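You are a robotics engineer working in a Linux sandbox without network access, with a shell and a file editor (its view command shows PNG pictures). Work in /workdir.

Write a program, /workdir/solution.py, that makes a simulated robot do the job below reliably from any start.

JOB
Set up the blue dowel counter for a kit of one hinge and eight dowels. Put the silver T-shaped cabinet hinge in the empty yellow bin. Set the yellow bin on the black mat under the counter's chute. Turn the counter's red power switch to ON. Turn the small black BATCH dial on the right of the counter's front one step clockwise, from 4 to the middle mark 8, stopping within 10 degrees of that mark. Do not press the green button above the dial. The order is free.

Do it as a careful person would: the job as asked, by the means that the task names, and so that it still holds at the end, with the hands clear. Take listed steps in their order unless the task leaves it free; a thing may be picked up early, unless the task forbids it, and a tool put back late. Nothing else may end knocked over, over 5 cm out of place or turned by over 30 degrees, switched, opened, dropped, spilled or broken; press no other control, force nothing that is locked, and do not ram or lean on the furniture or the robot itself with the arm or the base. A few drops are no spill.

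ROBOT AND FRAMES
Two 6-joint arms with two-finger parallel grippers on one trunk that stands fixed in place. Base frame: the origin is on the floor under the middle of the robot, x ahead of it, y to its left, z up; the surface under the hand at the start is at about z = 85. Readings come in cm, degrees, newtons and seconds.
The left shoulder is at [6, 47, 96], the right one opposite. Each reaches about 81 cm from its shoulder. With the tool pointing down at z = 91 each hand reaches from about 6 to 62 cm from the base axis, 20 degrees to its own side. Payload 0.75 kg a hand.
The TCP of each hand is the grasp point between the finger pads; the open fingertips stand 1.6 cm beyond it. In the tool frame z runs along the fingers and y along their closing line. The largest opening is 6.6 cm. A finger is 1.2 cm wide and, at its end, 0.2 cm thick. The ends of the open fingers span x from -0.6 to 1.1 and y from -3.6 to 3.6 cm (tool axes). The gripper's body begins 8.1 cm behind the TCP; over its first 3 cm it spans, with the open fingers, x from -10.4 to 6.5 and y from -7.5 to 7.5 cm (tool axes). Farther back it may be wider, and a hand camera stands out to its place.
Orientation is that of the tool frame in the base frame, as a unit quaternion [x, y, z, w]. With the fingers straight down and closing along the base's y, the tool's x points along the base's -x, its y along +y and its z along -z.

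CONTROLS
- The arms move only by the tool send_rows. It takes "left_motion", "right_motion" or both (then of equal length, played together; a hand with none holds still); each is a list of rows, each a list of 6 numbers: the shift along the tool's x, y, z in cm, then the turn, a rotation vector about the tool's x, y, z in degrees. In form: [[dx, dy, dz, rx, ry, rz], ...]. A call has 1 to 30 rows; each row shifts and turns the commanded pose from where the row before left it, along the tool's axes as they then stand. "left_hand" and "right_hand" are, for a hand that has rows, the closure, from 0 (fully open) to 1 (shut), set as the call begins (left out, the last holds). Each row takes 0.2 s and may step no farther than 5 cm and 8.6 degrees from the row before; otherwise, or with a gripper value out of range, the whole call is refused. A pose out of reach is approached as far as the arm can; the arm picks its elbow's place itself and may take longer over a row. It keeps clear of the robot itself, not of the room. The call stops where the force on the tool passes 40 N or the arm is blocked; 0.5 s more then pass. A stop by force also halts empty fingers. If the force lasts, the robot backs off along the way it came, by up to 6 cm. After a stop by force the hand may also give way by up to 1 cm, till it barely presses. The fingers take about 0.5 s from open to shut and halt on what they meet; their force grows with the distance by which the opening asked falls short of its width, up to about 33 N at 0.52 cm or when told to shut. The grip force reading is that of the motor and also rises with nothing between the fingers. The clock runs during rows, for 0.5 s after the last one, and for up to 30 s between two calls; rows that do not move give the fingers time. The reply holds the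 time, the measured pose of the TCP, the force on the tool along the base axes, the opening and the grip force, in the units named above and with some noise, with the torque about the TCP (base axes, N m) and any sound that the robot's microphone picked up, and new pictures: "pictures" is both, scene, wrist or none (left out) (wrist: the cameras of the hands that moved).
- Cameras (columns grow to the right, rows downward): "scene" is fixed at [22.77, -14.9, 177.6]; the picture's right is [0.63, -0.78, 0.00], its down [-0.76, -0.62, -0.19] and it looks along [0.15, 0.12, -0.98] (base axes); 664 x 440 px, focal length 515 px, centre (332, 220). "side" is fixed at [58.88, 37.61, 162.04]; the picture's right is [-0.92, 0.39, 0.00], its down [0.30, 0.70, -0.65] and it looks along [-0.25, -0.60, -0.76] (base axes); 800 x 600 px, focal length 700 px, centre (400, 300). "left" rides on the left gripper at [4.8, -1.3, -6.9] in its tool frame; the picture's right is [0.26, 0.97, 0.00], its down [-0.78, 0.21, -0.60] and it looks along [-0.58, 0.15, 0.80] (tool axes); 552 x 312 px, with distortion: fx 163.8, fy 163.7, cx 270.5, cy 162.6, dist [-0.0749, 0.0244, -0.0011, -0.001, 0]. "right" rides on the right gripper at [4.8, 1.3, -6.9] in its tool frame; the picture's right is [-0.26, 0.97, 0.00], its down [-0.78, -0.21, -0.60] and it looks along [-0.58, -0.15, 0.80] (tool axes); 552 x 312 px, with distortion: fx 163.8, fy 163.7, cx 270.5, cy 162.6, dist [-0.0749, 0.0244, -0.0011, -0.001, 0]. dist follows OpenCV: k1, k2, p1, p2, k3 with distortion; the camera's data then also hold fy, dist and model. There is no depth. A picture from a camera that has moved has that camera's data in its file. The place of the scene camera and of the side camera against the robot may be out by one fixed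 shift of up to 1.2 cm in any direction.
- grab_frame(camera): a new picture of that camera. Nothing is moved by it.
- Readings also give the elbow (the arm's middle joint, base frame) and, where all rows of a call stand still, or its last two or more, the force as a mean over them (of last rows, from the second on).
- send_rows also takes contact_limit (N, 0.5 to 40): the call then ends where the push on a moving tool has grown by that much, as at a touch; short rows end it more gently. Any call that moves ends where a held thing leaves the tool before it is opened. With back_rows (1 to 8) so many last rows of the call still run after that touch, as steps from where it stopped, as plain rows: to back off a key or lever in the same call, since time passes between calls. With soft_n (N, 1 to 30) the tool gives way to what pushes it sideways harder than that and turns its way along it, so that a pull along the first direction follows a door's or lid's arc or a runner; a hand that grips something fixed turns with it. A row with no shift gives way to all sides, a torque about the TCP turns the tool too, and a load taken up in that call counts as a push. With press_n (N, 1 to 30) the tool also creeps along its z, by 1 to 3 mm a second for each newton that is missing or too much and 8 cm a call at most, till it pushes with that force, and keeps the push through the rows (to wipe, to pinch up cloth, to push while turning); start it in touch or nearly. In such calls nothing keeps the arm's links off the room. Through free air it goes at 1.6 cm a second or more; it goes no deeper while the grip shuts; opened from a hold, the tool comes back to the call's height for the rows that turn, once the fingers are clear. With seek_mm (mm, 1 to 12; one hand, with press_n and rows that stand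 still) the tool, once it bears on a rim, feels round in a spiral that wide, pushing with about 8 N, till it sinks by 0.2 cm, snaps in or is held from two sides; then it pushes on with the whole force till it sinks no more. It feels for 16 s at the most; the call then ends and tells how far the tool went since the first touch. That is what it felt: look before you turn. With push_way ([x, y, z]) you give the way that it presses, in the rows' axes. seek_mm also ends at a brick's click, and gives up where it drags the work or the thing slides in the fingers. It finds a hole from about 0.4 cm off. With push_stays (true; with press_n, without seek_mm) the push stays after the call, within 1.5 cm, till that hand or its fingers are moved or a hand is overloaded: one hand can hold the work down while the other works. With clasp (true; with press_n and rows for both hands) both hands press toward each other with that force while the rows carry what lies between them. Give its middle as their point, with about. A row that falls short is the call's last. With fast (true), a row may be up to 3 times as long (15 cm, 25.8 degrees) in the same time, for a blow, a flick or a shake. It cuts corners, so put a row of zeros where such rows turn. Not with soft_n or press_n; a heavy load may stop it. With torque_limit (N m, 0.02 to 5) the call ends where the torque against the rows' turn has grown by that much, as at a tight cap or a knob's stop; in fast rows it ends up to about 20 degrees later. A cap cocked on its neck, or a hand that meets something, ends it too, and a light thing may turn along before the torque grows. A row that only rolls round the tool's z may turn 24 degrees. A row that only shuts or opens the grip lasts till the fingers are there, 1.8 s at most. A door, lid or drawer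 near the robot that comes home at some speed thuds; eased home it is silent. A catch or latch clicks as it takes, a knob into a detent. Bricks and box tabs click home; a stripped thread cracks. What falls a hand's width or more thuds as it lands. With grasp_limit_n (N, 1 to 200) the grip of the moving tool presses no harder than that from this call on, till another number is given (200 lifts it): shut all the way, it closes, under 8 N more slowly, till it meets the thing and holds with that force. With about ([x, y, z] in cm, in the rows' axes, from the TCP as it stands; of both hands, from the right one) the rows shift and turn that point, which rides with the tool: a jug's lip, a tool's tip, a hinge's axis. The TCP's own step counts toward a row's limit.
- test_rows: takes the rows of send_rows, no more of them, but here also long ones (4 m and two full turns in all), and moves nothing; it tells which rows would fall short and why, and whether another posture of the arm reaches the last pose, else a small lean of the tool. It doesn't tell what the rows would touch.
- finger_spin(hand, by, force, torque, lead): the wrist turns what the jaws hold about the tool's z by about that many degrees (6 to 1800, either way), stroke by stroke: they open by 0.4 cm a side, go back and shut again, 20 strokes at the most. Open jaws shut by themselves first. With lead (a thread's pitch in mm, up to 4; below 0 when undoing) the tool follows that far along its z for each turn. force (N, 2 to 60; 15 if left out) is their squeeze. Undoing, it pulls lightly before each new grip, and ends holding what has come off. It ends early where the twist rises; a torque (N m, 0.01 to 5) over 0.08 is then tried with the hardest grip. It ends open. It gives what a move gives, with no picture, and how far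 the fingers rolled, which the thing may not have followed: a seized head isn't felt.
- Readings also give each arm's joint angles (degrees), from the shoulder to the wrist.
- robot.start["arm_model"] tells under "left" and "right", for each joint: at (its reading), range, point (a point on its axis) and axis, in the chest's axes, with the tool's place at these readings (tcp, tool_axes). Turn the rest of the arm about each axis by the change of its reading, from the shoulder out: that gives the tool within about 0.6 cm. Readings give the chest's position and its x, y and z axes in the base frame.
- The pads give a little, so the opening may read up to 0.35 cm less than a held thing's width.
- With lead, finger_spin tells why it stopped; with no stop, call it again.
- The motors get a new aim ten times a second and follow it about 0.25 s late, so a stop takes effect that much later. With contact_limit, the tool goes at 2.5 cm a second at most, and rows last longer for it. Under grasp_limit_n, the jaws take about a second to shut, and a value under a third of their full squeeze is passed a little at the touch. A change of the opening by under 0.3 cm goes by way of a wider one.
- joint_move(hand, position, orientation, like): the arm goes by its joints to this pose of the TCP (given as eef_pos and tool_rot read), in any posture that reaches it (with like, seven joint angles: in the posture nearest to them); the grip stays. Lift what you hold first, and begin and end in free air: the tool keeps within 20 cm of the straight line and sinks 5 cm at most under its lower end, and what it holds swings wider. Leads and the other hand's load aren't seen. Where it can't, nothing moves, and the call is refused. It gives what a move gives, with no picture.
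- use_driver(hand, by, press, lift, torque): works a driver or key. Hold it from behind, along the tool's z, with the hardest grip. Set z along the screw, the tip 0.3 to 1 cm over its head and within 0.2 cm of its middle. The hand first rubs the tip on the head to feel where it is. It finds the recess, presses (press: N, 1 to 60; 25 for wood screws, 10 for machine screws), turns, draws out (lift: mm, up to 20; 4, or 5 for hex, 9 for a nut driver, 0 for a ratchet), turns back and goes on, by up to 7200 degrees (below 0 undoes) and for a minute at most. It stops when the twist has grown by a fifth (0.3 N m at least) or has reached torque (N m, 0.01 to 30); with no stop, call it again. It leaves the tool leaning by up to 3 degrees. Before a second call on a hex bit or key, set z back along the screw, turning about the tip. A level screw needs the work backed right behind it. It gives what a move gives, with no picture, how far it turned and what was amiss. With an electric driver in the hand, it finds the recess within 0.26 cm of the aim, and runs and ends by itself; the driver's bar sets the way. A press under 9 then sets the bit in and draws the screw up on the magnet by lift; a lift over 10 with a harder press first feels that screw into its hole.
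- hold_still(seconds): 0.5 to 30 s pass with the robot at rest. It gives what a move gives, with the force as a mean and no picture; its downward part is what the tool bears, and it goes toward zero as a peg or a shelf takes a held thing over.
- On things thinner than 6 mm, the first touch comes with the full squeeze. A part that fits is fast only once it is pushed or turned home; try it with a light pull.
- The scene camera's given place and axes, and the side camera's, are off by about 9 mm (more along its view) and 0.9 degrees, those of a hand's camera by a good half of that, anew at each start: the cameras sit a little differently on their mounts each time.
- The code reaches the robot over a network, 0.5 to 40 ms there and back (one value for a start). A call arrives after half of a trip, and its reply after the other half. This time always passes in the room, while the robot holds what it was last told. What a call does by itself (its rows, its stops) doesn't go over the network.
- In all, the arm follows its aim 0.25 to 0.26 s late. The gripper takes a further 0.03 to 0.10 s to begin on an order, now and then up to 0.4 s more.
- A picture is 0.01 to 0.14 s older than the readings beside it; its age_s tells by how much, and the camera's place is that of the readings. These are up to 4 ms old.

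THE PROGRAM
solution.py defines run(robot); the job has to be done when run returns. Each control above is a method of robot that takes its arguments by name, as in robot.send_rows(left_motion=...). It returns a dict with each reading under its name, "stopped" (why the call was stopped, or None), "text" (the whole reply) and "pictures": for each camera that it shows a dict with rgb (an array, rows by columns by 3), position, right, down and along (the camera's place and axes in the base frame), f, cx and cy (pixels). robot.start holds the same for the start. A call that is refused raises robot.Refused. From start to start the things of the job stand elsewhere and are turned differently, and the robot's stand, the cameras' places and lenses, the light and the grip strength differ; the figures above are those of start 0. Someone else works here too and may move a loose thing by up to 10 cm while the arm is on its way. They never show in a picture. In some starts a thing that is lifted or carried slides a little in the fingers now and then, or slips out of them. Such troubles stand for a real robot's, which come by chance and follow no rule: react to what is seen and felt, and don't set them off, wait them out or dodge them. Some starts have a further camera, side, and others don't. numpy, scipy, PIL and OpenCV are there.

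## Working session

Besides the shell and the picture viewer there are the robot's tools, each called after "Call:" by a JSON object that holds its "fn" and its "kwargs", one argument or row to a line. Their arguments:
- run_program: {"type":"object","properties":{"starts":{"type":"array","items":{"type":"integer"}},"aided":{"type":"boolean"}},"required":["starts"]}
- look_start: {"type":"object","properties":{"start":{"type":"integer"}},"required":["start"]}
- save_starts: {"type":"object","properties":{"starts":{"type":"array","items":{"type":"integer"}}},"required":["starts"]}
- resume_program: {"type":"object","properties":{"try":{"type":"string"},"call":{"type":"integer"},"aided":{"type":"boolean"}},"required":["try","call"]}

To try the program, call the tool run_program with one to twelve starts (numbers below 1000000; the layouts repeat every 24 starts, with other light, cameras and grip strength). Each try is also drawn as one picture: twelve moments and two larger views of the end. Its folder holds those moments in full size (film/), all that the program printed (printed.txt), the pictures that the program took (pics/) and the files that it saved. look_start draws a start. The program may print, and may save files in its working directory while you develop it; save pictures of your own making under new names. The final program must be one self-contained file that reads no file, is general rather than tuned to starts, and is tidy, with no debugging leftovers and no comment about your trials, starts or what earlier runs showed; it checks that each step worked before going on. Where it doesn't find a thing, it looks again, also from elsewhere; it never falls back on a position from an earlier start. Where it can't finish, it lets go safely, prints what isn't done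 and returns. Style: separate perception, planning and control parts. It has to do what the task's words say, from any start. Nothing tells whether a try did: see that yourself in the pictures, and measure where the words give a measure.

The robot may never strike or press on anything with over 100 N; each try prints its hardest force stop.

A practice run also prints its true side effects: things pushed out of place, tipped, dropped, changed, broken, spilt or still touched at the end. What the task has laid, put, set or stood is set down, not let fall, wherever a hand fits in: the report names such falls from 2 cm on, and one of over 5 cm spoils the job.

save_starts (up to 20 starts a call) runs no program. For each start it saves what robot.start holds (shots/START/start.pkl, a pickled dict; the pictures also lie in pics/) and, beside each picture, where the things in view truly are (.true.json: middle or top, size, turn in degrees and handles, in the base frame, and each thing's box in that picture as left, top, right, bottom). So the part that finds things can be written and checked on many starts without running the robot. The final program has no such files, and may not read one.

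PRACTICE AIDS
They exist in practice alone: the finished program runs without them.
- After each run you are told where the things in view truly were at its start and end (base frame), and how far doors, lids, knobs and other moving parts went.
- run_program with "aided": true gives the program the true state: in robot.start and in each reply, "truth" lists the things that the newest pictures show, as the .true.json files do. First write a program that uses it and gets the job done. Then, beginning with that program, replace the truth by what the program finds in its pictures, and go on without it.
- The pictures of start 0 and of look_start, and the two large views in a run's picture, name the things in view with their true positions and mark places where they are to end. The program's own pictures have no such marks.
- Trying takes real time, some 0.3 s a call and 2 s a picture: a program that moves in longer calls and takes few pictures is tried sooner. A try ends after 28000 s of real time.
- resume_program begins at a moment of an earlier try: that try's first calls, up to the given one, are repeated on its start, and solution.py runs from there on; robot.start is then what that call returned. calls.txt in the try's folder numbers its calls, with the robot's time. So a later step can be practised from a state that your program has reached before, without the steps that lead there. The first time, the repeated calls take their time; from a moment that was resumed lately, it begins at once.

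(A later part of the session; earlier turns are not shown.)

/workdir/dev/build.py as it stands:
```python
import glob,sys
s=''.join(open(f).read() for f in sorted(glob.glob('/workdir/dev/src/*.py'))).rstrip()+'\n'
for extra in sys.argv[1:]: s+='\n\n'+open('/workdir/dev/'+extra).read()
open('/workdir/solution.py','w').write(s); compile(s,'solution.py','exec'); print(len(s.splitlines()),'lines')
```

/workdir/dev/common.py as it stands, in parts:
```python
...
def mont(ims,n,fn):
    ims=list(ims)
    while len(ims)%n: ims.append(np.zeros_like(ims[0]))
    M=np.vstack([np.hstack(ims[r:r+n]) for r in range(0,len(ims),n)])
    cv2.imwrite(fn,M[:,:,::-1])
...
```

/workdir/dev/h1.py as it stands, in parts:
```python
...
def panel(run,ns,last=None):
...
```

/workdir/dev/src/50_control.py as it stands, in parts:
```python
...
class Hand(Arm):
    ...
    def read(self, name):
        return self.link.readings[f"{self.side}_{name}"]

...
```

Call:
{"fn": "run_program", "kwargs": {
  "starts": [1,8,13,17,22],
  "aided": true
}}

```text
start 1: the program ran to its end; ended at 867 s after 694 calls; force stops 0; side effects: cup hinge was dropped, not set down; picture: runs/012_start1/film.png
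truly, at the start (base frame, cm): cup hinge middle [44.3, -10.0, 86.5], turned -32.0 degrees; counting bin middle [43.9, 20.5, 87.5], turned -102.0 degrees; dowel counter mat top [44.8, -5.0, 85.8], turned -90.0 degrees; dowel counter power switch middle [54.5, 6.5, 99.0], turned to 0.0 degrees (shut 0.0, open 90.0); dowel counter batch dial middle [54.5, -16.5, 99.0], turned to 0.0 degrees (shut 0.0, open 120.0); cup hinge cup middle [39.8, -7.3, 86.5], turned to -0.0 degrees (shut 0.0, open 100.0); dowel counter count button middle [54.8, -18.0, 107.5], slid to -0.0 (shut 0.0, open 0.5); kit a bag middle [41.8, -37.0, 85.2]; angle bracket middle [37.2, 40.0, 86.8], turned -147.0 degrees; angle bracket middle [44.2, 42.3, 86.8], turned -115.0 degrees
truly, at the end (base frame, cm): cup hinge middle [23.9, 2.6, 5.3], turned 36.0 degrees; counting bin middle [43.9, 20.5, 87.5], turned -102.0 degrees; dowel counter mat top [44.8, -5.0, 85.8], turned -90.0 degrees; dowel counter power switch middle [54.5, 6.5, 99.0], turned to 0.0 degrees (shut 0.0, open 90.0); dowel counter batch dial middle [54.5, -16.5, 99.0], turned to 0.0 degrees (shut 0.0, open 120.0); counting scale article dial middle [38.6, 61.0, 93.8], turned to 0.0 degrees (shut 0.0, open 120.0); angle bracket middle [39.9, 44.1, 86.8], turned 25.0 degrees; angle bracket middle [37.2, 40.0, 86.8], turned -147.0 degrees; counting scale tare button middle [38.8, 80.0, 93.5], slid to -0.0 (shut 0.0, open 0.5); sealer arm middle [57.8, -68.8, 102.6], turned to -0.0 degrees (shut 0.0, open 24.0); angle bracket middle [44.2, 42.3, 86.8], turned -115.0 degrees; scale pan middle [55.8, 70.0, 94.6], slid to -0.0 (shut -0.3, open 1.4); kit a bag middle [41.8, -37.0, 85.2]
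truly, parts that move: dowel counter power switch turns from 0 (shut) to 90 (open) degrees: 0 at the start, 0 to 0 on the way, 0 at the end; dowel counter batch dial turns from 0 (shut) to 120 (open) degrees: 0 at the start, 0 to 0 on the way, 0 at the end; cup hinge cup turns from 0 (shut) to 100 (open) degrees: -0 at the start, -0 to 5.8 on the way, 2.1 at the end; dowel counter count button slides from 0 (shut) to 5 (open) mm: -0 at the start, -0 to -0 on the way, -0 at the end; counting scale article dial turns from 0 (shut) to 120 (open) degrees: 0 at the start, 0 to 0 on the way, 0 at the end; scale pan slides from -3 (shut) to 14 (open) mm: -0 at the start, -0 to -0 on the way, -0 at the end; counting scale tare button slides from 0 (shut) to 5 (open) mm: -0 at the start, -0 to -0 on the way, -0 at the end; sealer arm turns from 0 (shut) to 24 (open) degrees: -0 at the start, -0 to -0 on the way, -0 at the end
hide the hinge isn't in the fingers
fetch the hinge isn't in the fingers
fetch the hinge or its goal isn't seen where the hand can get at it
hide the hinge isn't in the fingers
hide the hinge isn't in the fingers
fetch the hinge or its goal isn't seen where the hand can get at it
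fetch the hinge or its goal isn't seen where the hand can get at it
fetch the hinge or its goal isn't seen where the hand can get at it
fetch the hinge or its goal isn't seen where the hand can get at it

start 8: the program ran to its end; ended at 325 s after 242 calls; force stops 0; side effects: none; picture: runs/012_start8/film.png
truly, at the start (base frame, cm): cup hinge middle [45.0, 5.0, 86.5], turned -169.0 degrees; counting bin middle [54.6, 26.3, 87.5], turned -169.0 degrees; dowel counter mat top [49.8, 0.0, 85.8], turned -90.0 degrees; dowel counter power switch middle [59.5, 11.5, 99.0], turned to 0.0 degrees (shut 0.0, open 90.0); dowel counter batch dial middle [59.5, -11.5, 99.0], turned to 0.0 degrees (shut 0.0, open 120.0); dowel counter count button middle [59.8, -13.0, 107.5], slid to -0.0 (shut 0.0, open 0.5); cup hinge cup middle [50.2, 6.0, 86.5], turned to -0.0 degrees (shut 0.0, open 100.0); angle bracket middle [42.2, 45.0, 86.8], turned -147.0 degrees; kit a bag middle [46.8, -32.0, 85.2]; angle bracket middle [49.2, 47.3, 86.8], turned -115.0 degrees; angle bracket middle [44.9, 49.1, 86.8], turned 25.0 degrees
truly, at the end (base frame, cm): cup hinge middle [56.7, 26.4, 86.2], turned 2.0 degrees; counting bin middle [54.6, 26.3, 87.5], turned -169.0 degrees; dowel counter mat top [49.8, 0.0, 85.8], turned -90.0 degrees; dowel counter power switch middle [59.5, 11.5, 99.0], turned to 0.0 degrees (shut 0.0, open 90.0); dowel counter batch dial middle [59.5, -11.5, 99.0], turned to 0.0 degrees (shut 0.0, open 120.0); counting scale article dial middle [43.6, 66.0, 93.8], turned to 0.0 degrees (shut 0.0, open 120.0); angle bracket middle [42.2, 45.0, 86.8], turned -147.0 degrees; angle bracket middle [44.9, 49.1, 86.8], turned 25.0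 degrees; angle bracket middle [49.2, 47.3, 86.8], turned -115.0 degrees; sealer arm middle [62.8, -63.8, 102.6], turned to -0.0 degrees (shut 0.0, open 24.0); kit a bag middle [46.8, -32.0, 85.2]; scale pan middle [60.8, 75.0, 94.6], slid to -0.0 (shut -0.3, open 1.4)
truly, parts that move: dowel counter power switch turns from 0 (shut) to 90 (open) degrees: 0 at the start, 0 to 0 on the way, 0 at the end; dowel counter batch dial turns from 0 (shut) to 120 (open) degrees: 0 at the start, 0 to 0 on the way, 0 at the end; dowel counter count button slides from 0 (shut) to 5 (open) mm: -0 at the start, -0 to -0 on the way, -0 at the end; cup hinge cup turns from 0 (shut) to 100 (open) degrees: -0 at the start, -0 to 1.3 on the way, 0.3 at the end; counting scale article dial turns from 0 (shut) to 120 (open) degrees: 0 at the start, 0 to 0 on the way, 0 at the end; scale pan slides from -3 (shut) to 14 (open) mm: -0 at the start, -0 to -0 on the way, -0 at the end; sealer arm turns from 0 (shut) to 24 (open) degrees: -0 at the start, -0 to -0 on the way, -0 at the end; counting scale tare button slides from 0 (shut) to 5 (open) mm: -0 at the start, -0 to -0 on the way, -0 at the end
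hide the hinge isn't in the fingers
hide the hinge isn't in the fingers
hide the hinge isn't where it was

start 13: the program ran to its end; ended at 394 s after 300 calls; force stops 0; side effects: none; picture: runs/012_start13/film.png
truly, at the start (base frame, cm): cup hinge middle [41.3, -12.3, 86.5], turned -161.0 degrees; counting bin middle [46.7, 20.5, 87.5], turned 104.0 degrees; dowel counter mat top [44.8, -5.0, 85.8], turned -90.0 degrees; dowel counter power switch middle [54.5, 6.5, 99.0], turned to 0.0 degrees (shut 0.0, open 90.0); dowel counter batch dial middle [54.5, -16.5, 99.0], turned to 0.0 degrees (shut 0.0, open 120.0); dowel counter count button middle [54.8, -18.0, 107.5], slid to -0.0 (shut 0.0, open 0.5); cup hinge cup middle [46.3, -10.6, 86.5], turned to -0.0 degrees (shut 0.0, open 100.0); kit a bag middle [41.8, -37.0, 85.2]; angle bracket middle [37.2, 40.0, 86.8], turned -147.0 degrees; angle bracket middle [44.2, 42.3, 86.8], turned -115.0 degrees; kit b bag middle [62.8, -37.0, 85.2]
truly, at the end (base frame, cm): cup hinge middle [39.8, 0.3, 86.5], turned 31.0 degrees; counting bin middle [46.7, 20.5, 87.5], turned 104.0 degrees; dowel counter mat top [44.8, -5.0, 85.8], turned -90.0 degrees; dowel counter power switch middle [54.5, 6.5, 99.0], turned to 0.0 degrees (shut 0.0, open 90.0); dowel counter batch dial middle [54.5, -16.5, 99.0], turned to 0.0 degrees (shut 0.0, open 120.0); counting scale article dial middle [38.6, 61.0, 93.8], turned to 0.0 degrees (shut 0.0, open 120.0); angle bracket middle [39.9, 44.1, 86.8], turned 25.0 degrees; angle bracket middle [37.2, 40.0, 86.8], turned -147.0 degrees; counting scale tare button middle [38.8, 80.0, 93.5], slid to -0.0 (shut 0.0, open 0.5); sealer arm middle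 [57.8, -68.8, 102.6], turned to -0.0 degrees (shut 0.0, open 24.0); angle bracket middle [44.2, 42.3, 86.8], turned -115.0 degrees; scale pan middle [55.8, 70.0, 94.6], slid to -0.0 (shut -0.3, open 1.4); kit a bag middle [41.8, -37.0, 85.2]
truly, parts that move: dowel counter power switch turns from 0 (shut) to 90 (open) degrees: 0 at the start, 0 to 0 on the way, 0 at the end; dowel counter batch dial turns from 0 (shut) to 120 (open) degrees: 0 at the start, 0 to 0 on the way, 0 at the end; dowel counter count button slides from 0 (shut) to 5 (open) mm: -0 at the start, -0 to -0 on the way, -0 at the end; cup hinge cup turns from 0 (shut) to 100 (open) degrees: -0 at the start, -0 to -0 on the way, 0 at the end; counting scale article dial turns from 0 (shut) to 120 (open) degrees: 0 at the start, 0 to 0 on the way, 0 at the end; scale pan slides from -3 (shut) to 14 (open) mm: -0 at the start, -0 to -0 on the way, -0 at the end; counting scale tare button slides from 0 (shut) to 5 (open) mm: -0 at the start, -0 to -0 on the way, -0 at the end; sealer arm turns from 0 (shut) to 24 (open) degrees: -0 at the start, -0 to -0 on the way, -0 at the end
hide the right arm stopped: stopped in row 11 (right hand): the held thing left the tool; the commanded pose is now the measured one
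fetch the hinge isn't in the fingers
hide the hinge isn't in the fingers
hide the hinge isn't in the fingers

start 17: the program crashed; ended at 164 s after 138 calls; force stops 0; side effects: none; picture: runs/012_start17/film.png
truly, at the start (base frame, cm): cup hinge middle [43.8, 10.8, 86.5], turned -63.0 degrees; counting bin middle [39.0, 34.7, 87.5], turned -2.0 degrees; dowel counter mat top [44.8, 5.0, 85.8], turned -90.0 degrees; dowel counter power switch middle [54.5, 16.5, 99.0], turned to 0.0 degrees (shut 0.0, open 90.0); dowel counter batch dial middle [54.5, -6.5, 99.0], turned to 0.0 degrees (shut 0.0, open 120.0); cup hinge cup middle [41.4, 15.6, 86.5], turned to -0.0 degrees (shut 0.0, open 100.0); sealer arm middle [57.8, -58.8, 102.6], turned to -0.0 degrees (shut 0.0, open 24.0); angle bracket middle [37.2, 50.0, 86.8], turned -147.0 degrees; angle bracket middle [44.2, 52.3, 86.8], turned -115.0 degrees; angle bracket middle [39.9, 54.1, 86.8], turned 25.0 degrees; kit a bag middle [41.8, -27.0, 85.2]; dowel counter count button middle [54.8, -8.0, 107.5], slid to -0.0 (shut 0.0, open 0.5)
truly, at the end (base frame, cm): cup hinge middle [39.3, 32.5, 86.2], turned -72.0 degrees; counting bin middle [39.0, 34.7, 87.5], turned -2.0 degrees; dowel counter mat top [44.8, 5.0, 85.8], turned -90.0 degrees; dowel counter power switch middle [54.5, 16.5, 99.0], turned to 0.0 degrees (shut 0.0, open 90.0); dowel counter batch dial middle [54.5, -6.5, 99.0], turned to 0.0 degrees (shut 0.0, open 120.0); angle bracket middle [37.2, 50.0, 86.8], turned -147.0 degrees; angle bracket middle [39.9, 54.1, 86.8], turned 25.0 degrees; sealer arm middle [57.8, -58.8, 102.6], turned to -0.0 degrees (shut 0.0, open 24.0); angle bracket middle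 [44.2, 52.3, 86.8], turned -115.0 degrees; cup hinge cup middle [37.6, 37.6, 86.3], turned to 8.2 degrees (shut 0.0, open 100.0); scale pan middle [55.8, 80.0, 94.6], slid to -0.0 (shut -0.3, open 1.4); kit a bag middle [41.8, -27.0, 85.2]
truly, parts that move: dowel counter power switch turns from 0 (shut) to 90 (open) degrees: 0 at the start, 0 to 0 on the way, 0 at the end; dowel counter batch dial turns from 0 (shut) to 120 (open) degrees: 0 at the start, 0 to 0 on the way, 0 at the end; cup hinge cup turns from 0 (shut) to 100 (open) degrees: -0 at the start, -0 to 8.2 on the way, 8.2 at the end; sealer arm turns from 0 (shut) to 24 (open) degrees: -0 at the start, -0 to -0 on the way, -0 at the end; dowel counter count button slides from 0 (shut) to 5 (open) mm: -0 at the start, -0 to -0 on the way, -0 at the end; counting scale article dial turns from 0 (shut) to 120 (open) degrees: 0 at the start, 0 to 0 on the way, 0 at the end; counting scale tare button slides from 0 (shut) to 5 (open) mm: -0 at the start, -0 to -0 on the way, -0 at the end; scale pan slides from -3 (shut) to 14 (open) mm: -0 at the start, -0 to -0 on the way, -0 at the end
hide the hinge isn't in the fingers
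fetch the left arm stopped: stopped in row 10 (left hand): the held thing left the tool; the commanded pose is now the measured one
Traceback (most recent call last):
  File "solution.py", line 1802, in run
    _run2(robot)
    ~~~~~^^^^^^^
  File "solution.py", line 1763, in run
    try: _run(robot)
         ~~~~^^^^^^^
  File "solution.py", line 1785, in _stress
    job.park(but=plan.arm); plan = job.approach(plan)
                                   ~~~~~~~~~~~~^^^^^^
  File "solution.py", line 1596, in approach
    hand.grip(plan.grasp.gap)
    ^^^^^^^^^
AttributeError: 'NoneType' object has no attribute 'grip'

start 22: the program ran to its end; ended at 510 s after 377 calls; force stops 0; side effects: none; picture: runs/012_start22/film.png
truly, at the start (base frame, cm): cup hinge middle [40.3, -11.2, 86.5], turned -64.0 degrees; counting bin middle [48.8, 23.9, 87.5], turned -107.0 degrees; dowel counter mat top [44.8, -5.0, 85.8], turned -90.0 degrees; dowel counter power switch middle [54.5, 6.5, 99.0], turned to 0.0 degrees (shut 0.0, open 90.0); dowel counter batch dial middle [54.5, -16.5, 99.0], turned to 0.0 degrees (shut 0.0, open 120.0); cup hinge cup middle [37.9, -6.4, 86.5], turned to -0.0 degrees (shut 0.0, open 100.0); dowel counter count button middle [54.8, -18.0, 107.5], slid to -0.0 (shut 0.0, open 0.5); kit a bag middle [41.8, -37.0, 85.2]; angle bracket middle [37.2, 40.0, 86.8], turned -147.0 degrees; angle bracket middle [44.2, 42.3, 86.8], turned -115.0 degrees; angle bracket middle [39.9, 44.1, 86.8], turned 25.0 degrees
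truly, at the end (base frame, cm): cup hinge middle [36.1, -0.6, 86.6], turned 170.0 degrees; counting bin middle [48.8, 23.9, 87.5], turned -107.0 degrees; dowel counter mat top [44.8, -5.0, 85.8], turned -90.0 degrees; dowel counter power switch middle [54.5, 6.5, 99.0], turned to 0.0 degrees (shut 0.0, open 90.0); dowel counter batch dial middle [54.5, -16.5, 99.0], turned to 0.0 degrees (shut 0.0, open 120.0); angle bracket middle [39.9, 44.1, 86.8], turned 25.0 degrees; angle bracket middle [37.2, 40.0, 86.8], turned -147.0 degrees; sealer arm middle [57.8, -68.8, 102.6], turned to -0.0 degrees (shut 0.0, open 24.0); angle bracket middle [44.2, 42.3, 86.8], turned -115.0 degrees; kit a bag middle [41.8, -37.0, 85.2]
truly, parts that move: dowel counter power switch turns from 0 (shut) to 90 (open) degrees: 0 at the start, 0 to 0 on the way, 0 at the end; dowel counter batch dial turns from 0 (shut) to 120 (open) degrees: 0 at the start, 0 to 0 on the way, 0 at the end; cup hinge cup turns from 0 (shut) to 100 (open) degrees: -0 at the start, -0 to 1.6 on the way, 0.9 at the end; dowel counter count button slides from 0 (shut) to 5 (open) mm: -0 at the start, -0 to -0 on the way, -0 at the end; counting scale article dial turns from 0 (shut) to 120 (open) degrees: 0 at the start, 0 to 0 on the way, 0 at the end; counting scale tare button slides from 0 (shut) to 5 (open) mm: -0 at the start, -0 to -0 on the way, -0 at the end; scale pan slides from -3 (shut) to 14 (open) mm: -0 at the start, -0 to -0 on the way, -0 at the end; sealer arm turns from 0 (shut) to 24 (open) degrees: -0 at the start, -0 to -0 on the way, -0 at the end
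fetch the hinge or its goal isn't seen where the hand can get at it
fetch the hinge or its goal isn't seen where the hand can get at it
fetch the hinge or its goal isn't seen where the hand can get at it
fetch the hinge or its goal isn't seen where the hand can get at it
hide the hinge isn't in the fingers
hide the hinge isn't in the fingers
```

```bash
cd /workdir/dev; cat > st.py <<'E'
import sys,re,glob
for f in sorted(glob.glob(f'/workdir/runs/{sys.argv[1]}*/dev.txt')):
    print('\n==',f.split('/')[3],end=''); last=None
    for l in open(f).read().splitlines():
        l=re.sub(r'\s+',' ',l).replace('[ ','[').replace(' ]',']')
        if l.startswith((' HIDE',' FETCH')): print('\n'+l[:6],end='')
        elif l.startswith(' adapt'): ad=re.sub(r' adapt the (\w)\w+ (\w)\w+ cost \S+ (at .*) y \[.* (\S+)\] goal.*',r' \1\2 \3 r\4',l); print(' x',end='') if 'NONE' in l else 0
        elif l==' hover': print(ad,end='')
        elif l.startswith(' touch'): print(' T'+l.split()[1],end='')
        elif ' grip 0 ' in l: print(' G'+l.split()[4],end='')
        elif 'SETBACK' in l: print(' !'+l[13:35],end='')
        elif l.startswith(' hinge'):
            m=re.match(r' hinge (?:\[(\S+) (\S+) \S+\] (\S+)|None) sc (\S+) true \[(\S+) (\S+) (\S+)\] (\S+)',l)
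            t=m.group(5,6,7,8)
            if t!=last: print(' <%s %s %s %s>'%t,end=''); last=t
            if m[1] is None: print(' N'+m[4][1:],end='')
            else:
                d=((float(m[1])-float(m[5]))**2+(float(m[2])-float(m[6]))**2)**.5; a=abs((float(m[3])-float(m[8])+180)%360-180)
                if d>.5 or a>6: print(f' e{d:.1f}/{a:.0f}({m[4][1:]})',end='')
E
python st.py 012 | cut -c1-420
```

```text
== 012_start1 <-11.5 -5. 1.5 148>
 HIDE  hr at [5.9 2.4] gap 5.3 z [0.65 0.31 -0.69] r-0.21 T-0.30 G0.0 !hinge isn't in the fin <-10. -5.7 1.5 141>
 FETCH e0.5/0(.77) hr at [1.2 0.] gap 4.6 z [0.76 0.02 -0.65] r0.41 e0.5/0(.60) T-0.05 G0.0 !hinge isn't in the fin <-9.2 -4.6 1.5 150>
 FETCH hr at [5.9 2.4] gap 5.3 z [0.42 0.34 -0.84] r0. T-0.27 G2.31 T0.02 <-16.7 2.7 1.6 123>
 HIDE  hr at [5.9 2.4] gap 5.3 z [0.63 0.14 -0.77] r0. T-0.14 G2.31 T0.13 <-9.6 3.4 1.6 146>
 FETCH <-15.4 1.5 1.6 68> N.41 !hinge or its goal isn'
 HIDE  hl at [5.9 2.4] gap 5.3 z [0.59 -0.42 -0.69] r0.21 N.43 T-0.13 G0.0 !hinge isn't in the fin <-20.4 6. 1.6 -67>
 HIDE  hr at [5.9 -2.4] gap 5.3 z [0.58 0.32 -0.75] r0.21 T-0.45 G0.0 !hinge isn't in the fin <-31.9 7.6 -79.7 -144> N.22 N.21 N.19 N.21 N.17 N.21 N.21 N.19 N.21 N.19 N.22 N.21 N.22 N.21 N.21
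 FETCH !hinge or its goal isn' N.21 N.20 N.20 N.21 N.16 N.21 N.21 N.18 N.20 N.21 N.21 N.21 N.23 N.21 N.22
 FETCH !hinge or its goal isn' N.21 N.20 N.19 N.20 N.17 N.20 N.21 N.19 N.21 N.21 N.24 N.22 N.19 N.21 N.21
 FETCH !hinge or its goal isn' N.21 N.20 N.21 N.20 N.17 N.21 N.21 N.19 N.20 N.21 N.21 N.21 N.22 N.21 N.21
 FETCH !hinge or its goal isn'
== 012_start13 <-14.5 -7.3 1.5 19> N.40
 HIDE  N.37 hr at [1.6 0.] gap 3.8 z [0.76 0.12 -0.64] r-0.21 N.21 T-0.13 G1.62 T0.32 <-9.7 -5. 1.5 52> N.27
 FETCH hr at [0.2 0.] gap 3.8 z [0.28 0.63 -0.73] r0.21 N.33 T-0.14 G1.6 T0.46 <-20.1 4.3 1.5 -6>
 HIDE  hr at [5.9 -2.4] gap 4.4 z [0.21 0.69 -0.69] r-0.21 T-0.04 G2.24 !right arm stopped: sto <-8.5 4.9 1.5 -162>
 FETCH <-10.2 5.4 1.5 -152> e1.8/13(.84) hl at [1.2 0.] gap 4.6 z [0.63 -0.19 -0.75] r0.21 <-13.9 6.5 1.5 -119> N.36 T0.26 G0.0 !hinge isn't in the fin e0.5/1(.72) e0.5/1(.80)
 HIDE  hr at [5.9 -2.4] gap 5.3 z [0.54 -0.09 -0.84] r-0. T-0.36 G0.0 !hinge isn't in the fin <-13.8 6.7 1.5 -118> e0.5/2(.79) e0.5/2(.79)
 HIDE  e0.5/1(.75) hr at [5.9 -2.4] gap 5.3 z [0.63 -0.11 -0.77] r0. T-0.34 G0.0 !hinge isn't in the fin <-11.2 6.5 1.5 -146>
 FETCH hr at [1.2 0.] gap 4.6 z [0.66 -0.01 -0.75] r-0.21 T-0.17 G1.58 T0.93 <-16. 5.3 1.5 -149>
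== 012_start17 <-12. 5.8 1.5 117>
 HIDE  hl at [1.2 0.] gap 4.6 z [0.67 -0.23 -0.7] r-0.41 T-0.01 G0.0 !hinge isn't in the fin <-10.8 6.7 1.5 124>
 FETCH hl at [1.6 0.] gap 3.8 z [0.13 -0.35 -0.93] r0.1 T-0.60 G1.6 !left arm stopped: stop <-12.1 8. 1.7 127> e0.5/3(.77)
 FETCH hl at [1.6 0.] gap 3.8 z [-0.11 -0.37 -0.92] r0.31 T-0.23 G1.6 T-0.13 <-16.5 27.5 1.2 108>
 HIDE 
== 012_start22 <-15.5 -6.2 1.5 116>
 HIDE  hr at [5.9 2.4] gap 5.3 z [0.7 0.08 -0.71] r0. T-0.23 G2.32 T0.04 <-5.3 -4.2 1.6 162> N.24
 FETCH N.40 N.42 !hinge or its goal isn' N.21
 FETCH N.37 N.39 !hinge or its goal isn' N.22
 FETCH N.41 N.41 !hinge or its goal isn' N.22
 FETCH N.39 N.42 !hinge or its goal isn' N.22
 HIDE  N.35 N.27 hr at [5.9 2.4] gap 5.3 z [0.28 0.6 -0.75] r0.21 N.23 T-0.12 G0.0 !hinge isn't in the fin <-9.9 -8. 1.5 68> N.21
 FETCH hr at [1.6 0.] gap 3.8 z [0.24 0.62 -0.74] r0. N.34 T-0.23 G1.62 T0.39 <-20.5 3.7 1.5 7>
 HIDE  hl at [1.2 0.] gap 5.4 z [-0.18 -0.62 -0.77] r-0.41 T-0.15 G0.0 !hinge isn't in the fin <-20.4 3. 1.6 17>
 HIDE  hr at [-2. 0.] gap 4.6 z [0.75 -0.01 -0.66] r0. T-0.62 G1.62 T0.13 <-8.8 0.1 1.6 -9> N.23
 FETCH hl at [-1.2 0.] gap 3.8 z [0.52 -0.41 -0.75] r0.41 T-0.22 G1.76 T0.66 <-19.7 4.4 1.6 -10>
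== 012_start8 <-15.8 5. 1.5 11>
 HIDE  hl at [5.9 2.4] gap 4.4 z [0.28 -0.5 -0.82] r0.21 T-0.28 G0.0 !hinge isn't in the fin <-13.4 7.1 1.6 -64>
 HIDE  hl at [5.9 -2.4] gap 4.4 z [0.76 0.07 -0.65] r-0.41 T0.08 G0.0 !hinge isn't in the fin <-13.9 5.6 1.5 -44>
 HIDE  hl at [-2. 0.] gap 4.6 z [0.67 -0.34 -0.66] r0. N.28 T-0.44 G1.58 T0.00 <-9.2 0.8 1.5 -66> N.44
 FETCH hl at [-2. 0.] gap 4.6 z [0.32 -0.58 -0.75] r0.21 T-0.26 G1.58 T0.28 <-18.6 5.8 1.6 -67>
 HIDE  hr at [5.9 -2.4] gap 5.3 z [0.47 0.44 -0.77] r-0. <-10.2 1.7 1.6 155> !hinge isn't where it w
 FETCH hl at [0.2 0.] gap 3.8 z [0.41 -0.47 -0.78] r0.31 T-0.08 G1.75 T0.55 <-4.1 26.4 1.2 -178>
```

```bash
cd /workdir/dev; cat h1.py; cat ev.py; for r in 22 13 8 1; do echo $r; grep -B1 'hinge None' ../runs/012_start$r/dev.txt | grep -v '^--' | paste - - | sed -E 's/ +/ /g; s/ bin (\[[0-9, ]*\]).*hinge None sc ([0-9.]*) true (\[[^]]*\]).*/\1 \2/' | head -22 | tr '\n' ' '; done
```

```text
from vw import *
ms0=match_shape; G={}
def match_shape(chart,*a):
    r=ms0(chart,*a); G['chart']=chart.copy(); G['r']=r; return r
find_hinge.__globals__['match_shape']=match_shape
def panel(run,ns,last=None):
    V=views(run); vs=[V[n] for n in ns]; b=find_bin(vs,tp(vs[-1],'counting bin')); th=tp(vs[-1],'cup hinge')
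    h=find_hinge(vs,b,last if last is None else tp(V[last],'cup hinge'))
    ims=[]
    for v in vs:
        if v.name in('left','right'): ims.append(show(v,[(place(HINGE,th),(0,255,0))][:0],(480,272)))
        else:
            px=v.project(grid_points(1.5)).astype(np.float32)
            im=cv2.remap(v.rgb.astype(np.uint8),px[...,0],px[...,1],cv2.INTER_CUBIC)
            ims.append(cv2.resize(im[40:190,90:355][::-1,::-1].copy(),(480,272)))
    c=np.dstack([((G['chart']+1)*127).astype(np.uint8)]*3)
    for p,col in((G['r'][0],(255,0,0)),(th,(0,255,0))):
        for bx in place(HINGE,p):
            ij=((bx.edges(0.3)[0][:,:2]-GRID[0,0])/CELL+.5).astype(int); c[ij[:,0],ij[:,1]]=col
    c=cv2.resize(c[40:190,90:355][::-1,::-1].copy(),(480,272)); cv2.putText(c,f"{run} {G['r'][1]:.2f}",(4,16),0,.55,(255,0,255),2)
    while len(ims)<2: ims.insert(0,np.zeros_like(c))
    return ims+[c]
if __name__=='__main__':
    mont(panel('008_start66',[15,16],13)+panel('008_start54',[3])+panel('008_start58',[18,19],18)+panel('008_start58',[20,21],18),3,'m0.jpg')
# perception on all recorded surveys: python ev.py part [bin|hinge] [glob]
from h1 import *
import re
def groups(pat='00[789]*'):
    out=[]
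    for r in sorted(glob.glob('../runs/'+pat)):
        prev=None
        L=open(r+'/dev.txt').read().splitlines()
        for k,l in enumerate(L):
            m=re.match(r'  bin (\[[\d, ]*\]) .* true (.*) \S+s',l)
            if m:
                ns=eval(m[1]); key=(len(ns),m[2],L[k+1].split('true')[-1][:-5])
                if key!=prev or 'look' in L[k-1]: out.append((os.path.basename(r),ns,L[k+1].startswith('  hinge')))
                prev=key
    return out
if __name__=='__main__':
    Gs=groups(*sys.argv[3:])+[(f's{i}',n,True) for i in range(40) for n in([0],[0,1]) if len(sys.argv)<4]
    runs=sorted({g[0] for g in Gs})[int(sys.argv[1])::2]; R=[]
    for run in runs:
        V=views(run)
        for _,ns,hh in [g for g in Gs if g[0]==run]:
            if max(ns)>=len(V): continue
            vs=[V[n] for n in ns]; tb,th=tp(vs[-1],'counting bin'),tp(vs[-1],'cup hinge'); w=any(v.name in('left','right') for v in vs)
            if sys.argv[2]=='bin':
                b=find_bin(vs,None); e=(99,0) if b is None else (norm(b[:2,3]-tb[:2,3]),abs(wrapped(yaw_of(b)-yaw_of(tb))))
                R.append((run,ns,w,*e,G['r'][1]))
            elif hh:
                h=find_hinge(vs,at_rest(tb),None if not holds_hinge(tb,th) else shifted(th,(4,0,0))); p,sc=G['r']; ch=G['chart']
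                e=(norm(apply(p,HINGE_MIDDLE)[:2]-apply(th,HINGE_MIDDLE)[:2]),abs(wrapped(yaw_of(p)-yaw_of(th))))
                away=norm(GRID-th[:2,3]); p2,s2=ms0(ch,HINGE,1.0,range(0,360,8),-9.*(away<9)-0.015*np.clip(away-20,0,12)-0.1*np.maximum(BENCH.distance(grid_points(.4))-3,0))
                R.append((run,ns,w,*e,sc,s2,holds_hinge(tb,th),p2[:2,3].round(0)))
    pickle.dump(R,open(f'ev{sys.argv[1]}.pkl','wb'))
22
[23] 0.24 [26, 27] 0.40 [28, 29] 0.42 [30] 0.21 [33, 34] 0.37 [35, 36] 0.39 [37] 0.22 [40, 41] 0.41 [42, 43] 0.41 [44] 0.22 [47, 48] 0.39 [49, 50] 0.42 [51] 0.22 [54, 55] 0.35 [56, 57] 0.27 [58, 59] 0.23 [60] 0.21 [67, 68] 0.34 [89] 0.23 13
[3] 0.40 [24, 25] 0.37 [26, 27] 0.21 [30] 0.27 [37, 38] 0.33 [54, 55] 0.36 8
[35, 36] 0.28 [39] 0.44 1
[50, 51] 0.41 [58, 59] 0.43 [68] 0.22 [69, 70] 0.21 [71, 72] 0.19 [73, 74] 0.21 [75, 76] 0.17 [77, 78] 0.21 [79, 80] 0.21 [81, 82] 0.19 [83, 84] 0.21 [85, 86] 0.19 [87, 88] 0.22 [89, 90] 0.21 [91, 92] 0.22 [93, 94] 0.21 [95, 96] 0.21 [97] 0.21 [98, 99] 0.20 [100, 101] 0.20 [102, 103] 0.21 [104, 105] 0.16 
```

```bash
cd /workdir/dev; export OMP_NUM_THREADS=1 OPENBLAS_NUM_THREADS=1; python build.py; cat > /tmp/a.py <<'E'
import sys; sys.path.insert(0,'/workdir/dev')
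from h1 import *
P=[('012_start22',[26,27]),('012_start22',[56,57]),('012_start13',[26,27]),('012_start8',[35,36]),('012_start1',[50,51]),('012_start13',[54,55])]
mont(sum([panel(*p)[1:] for p in P],[]),4,'m0.jpg')
im=cv2.imread('m0.jpg'); cv2.imwrite('m0.jpg',cv2.resize(im,None,fx=.8,fy=.8,interpolation=cv2.INTER_AREA))
E
python /tmp/a.py
```

```text
1701 lines
```

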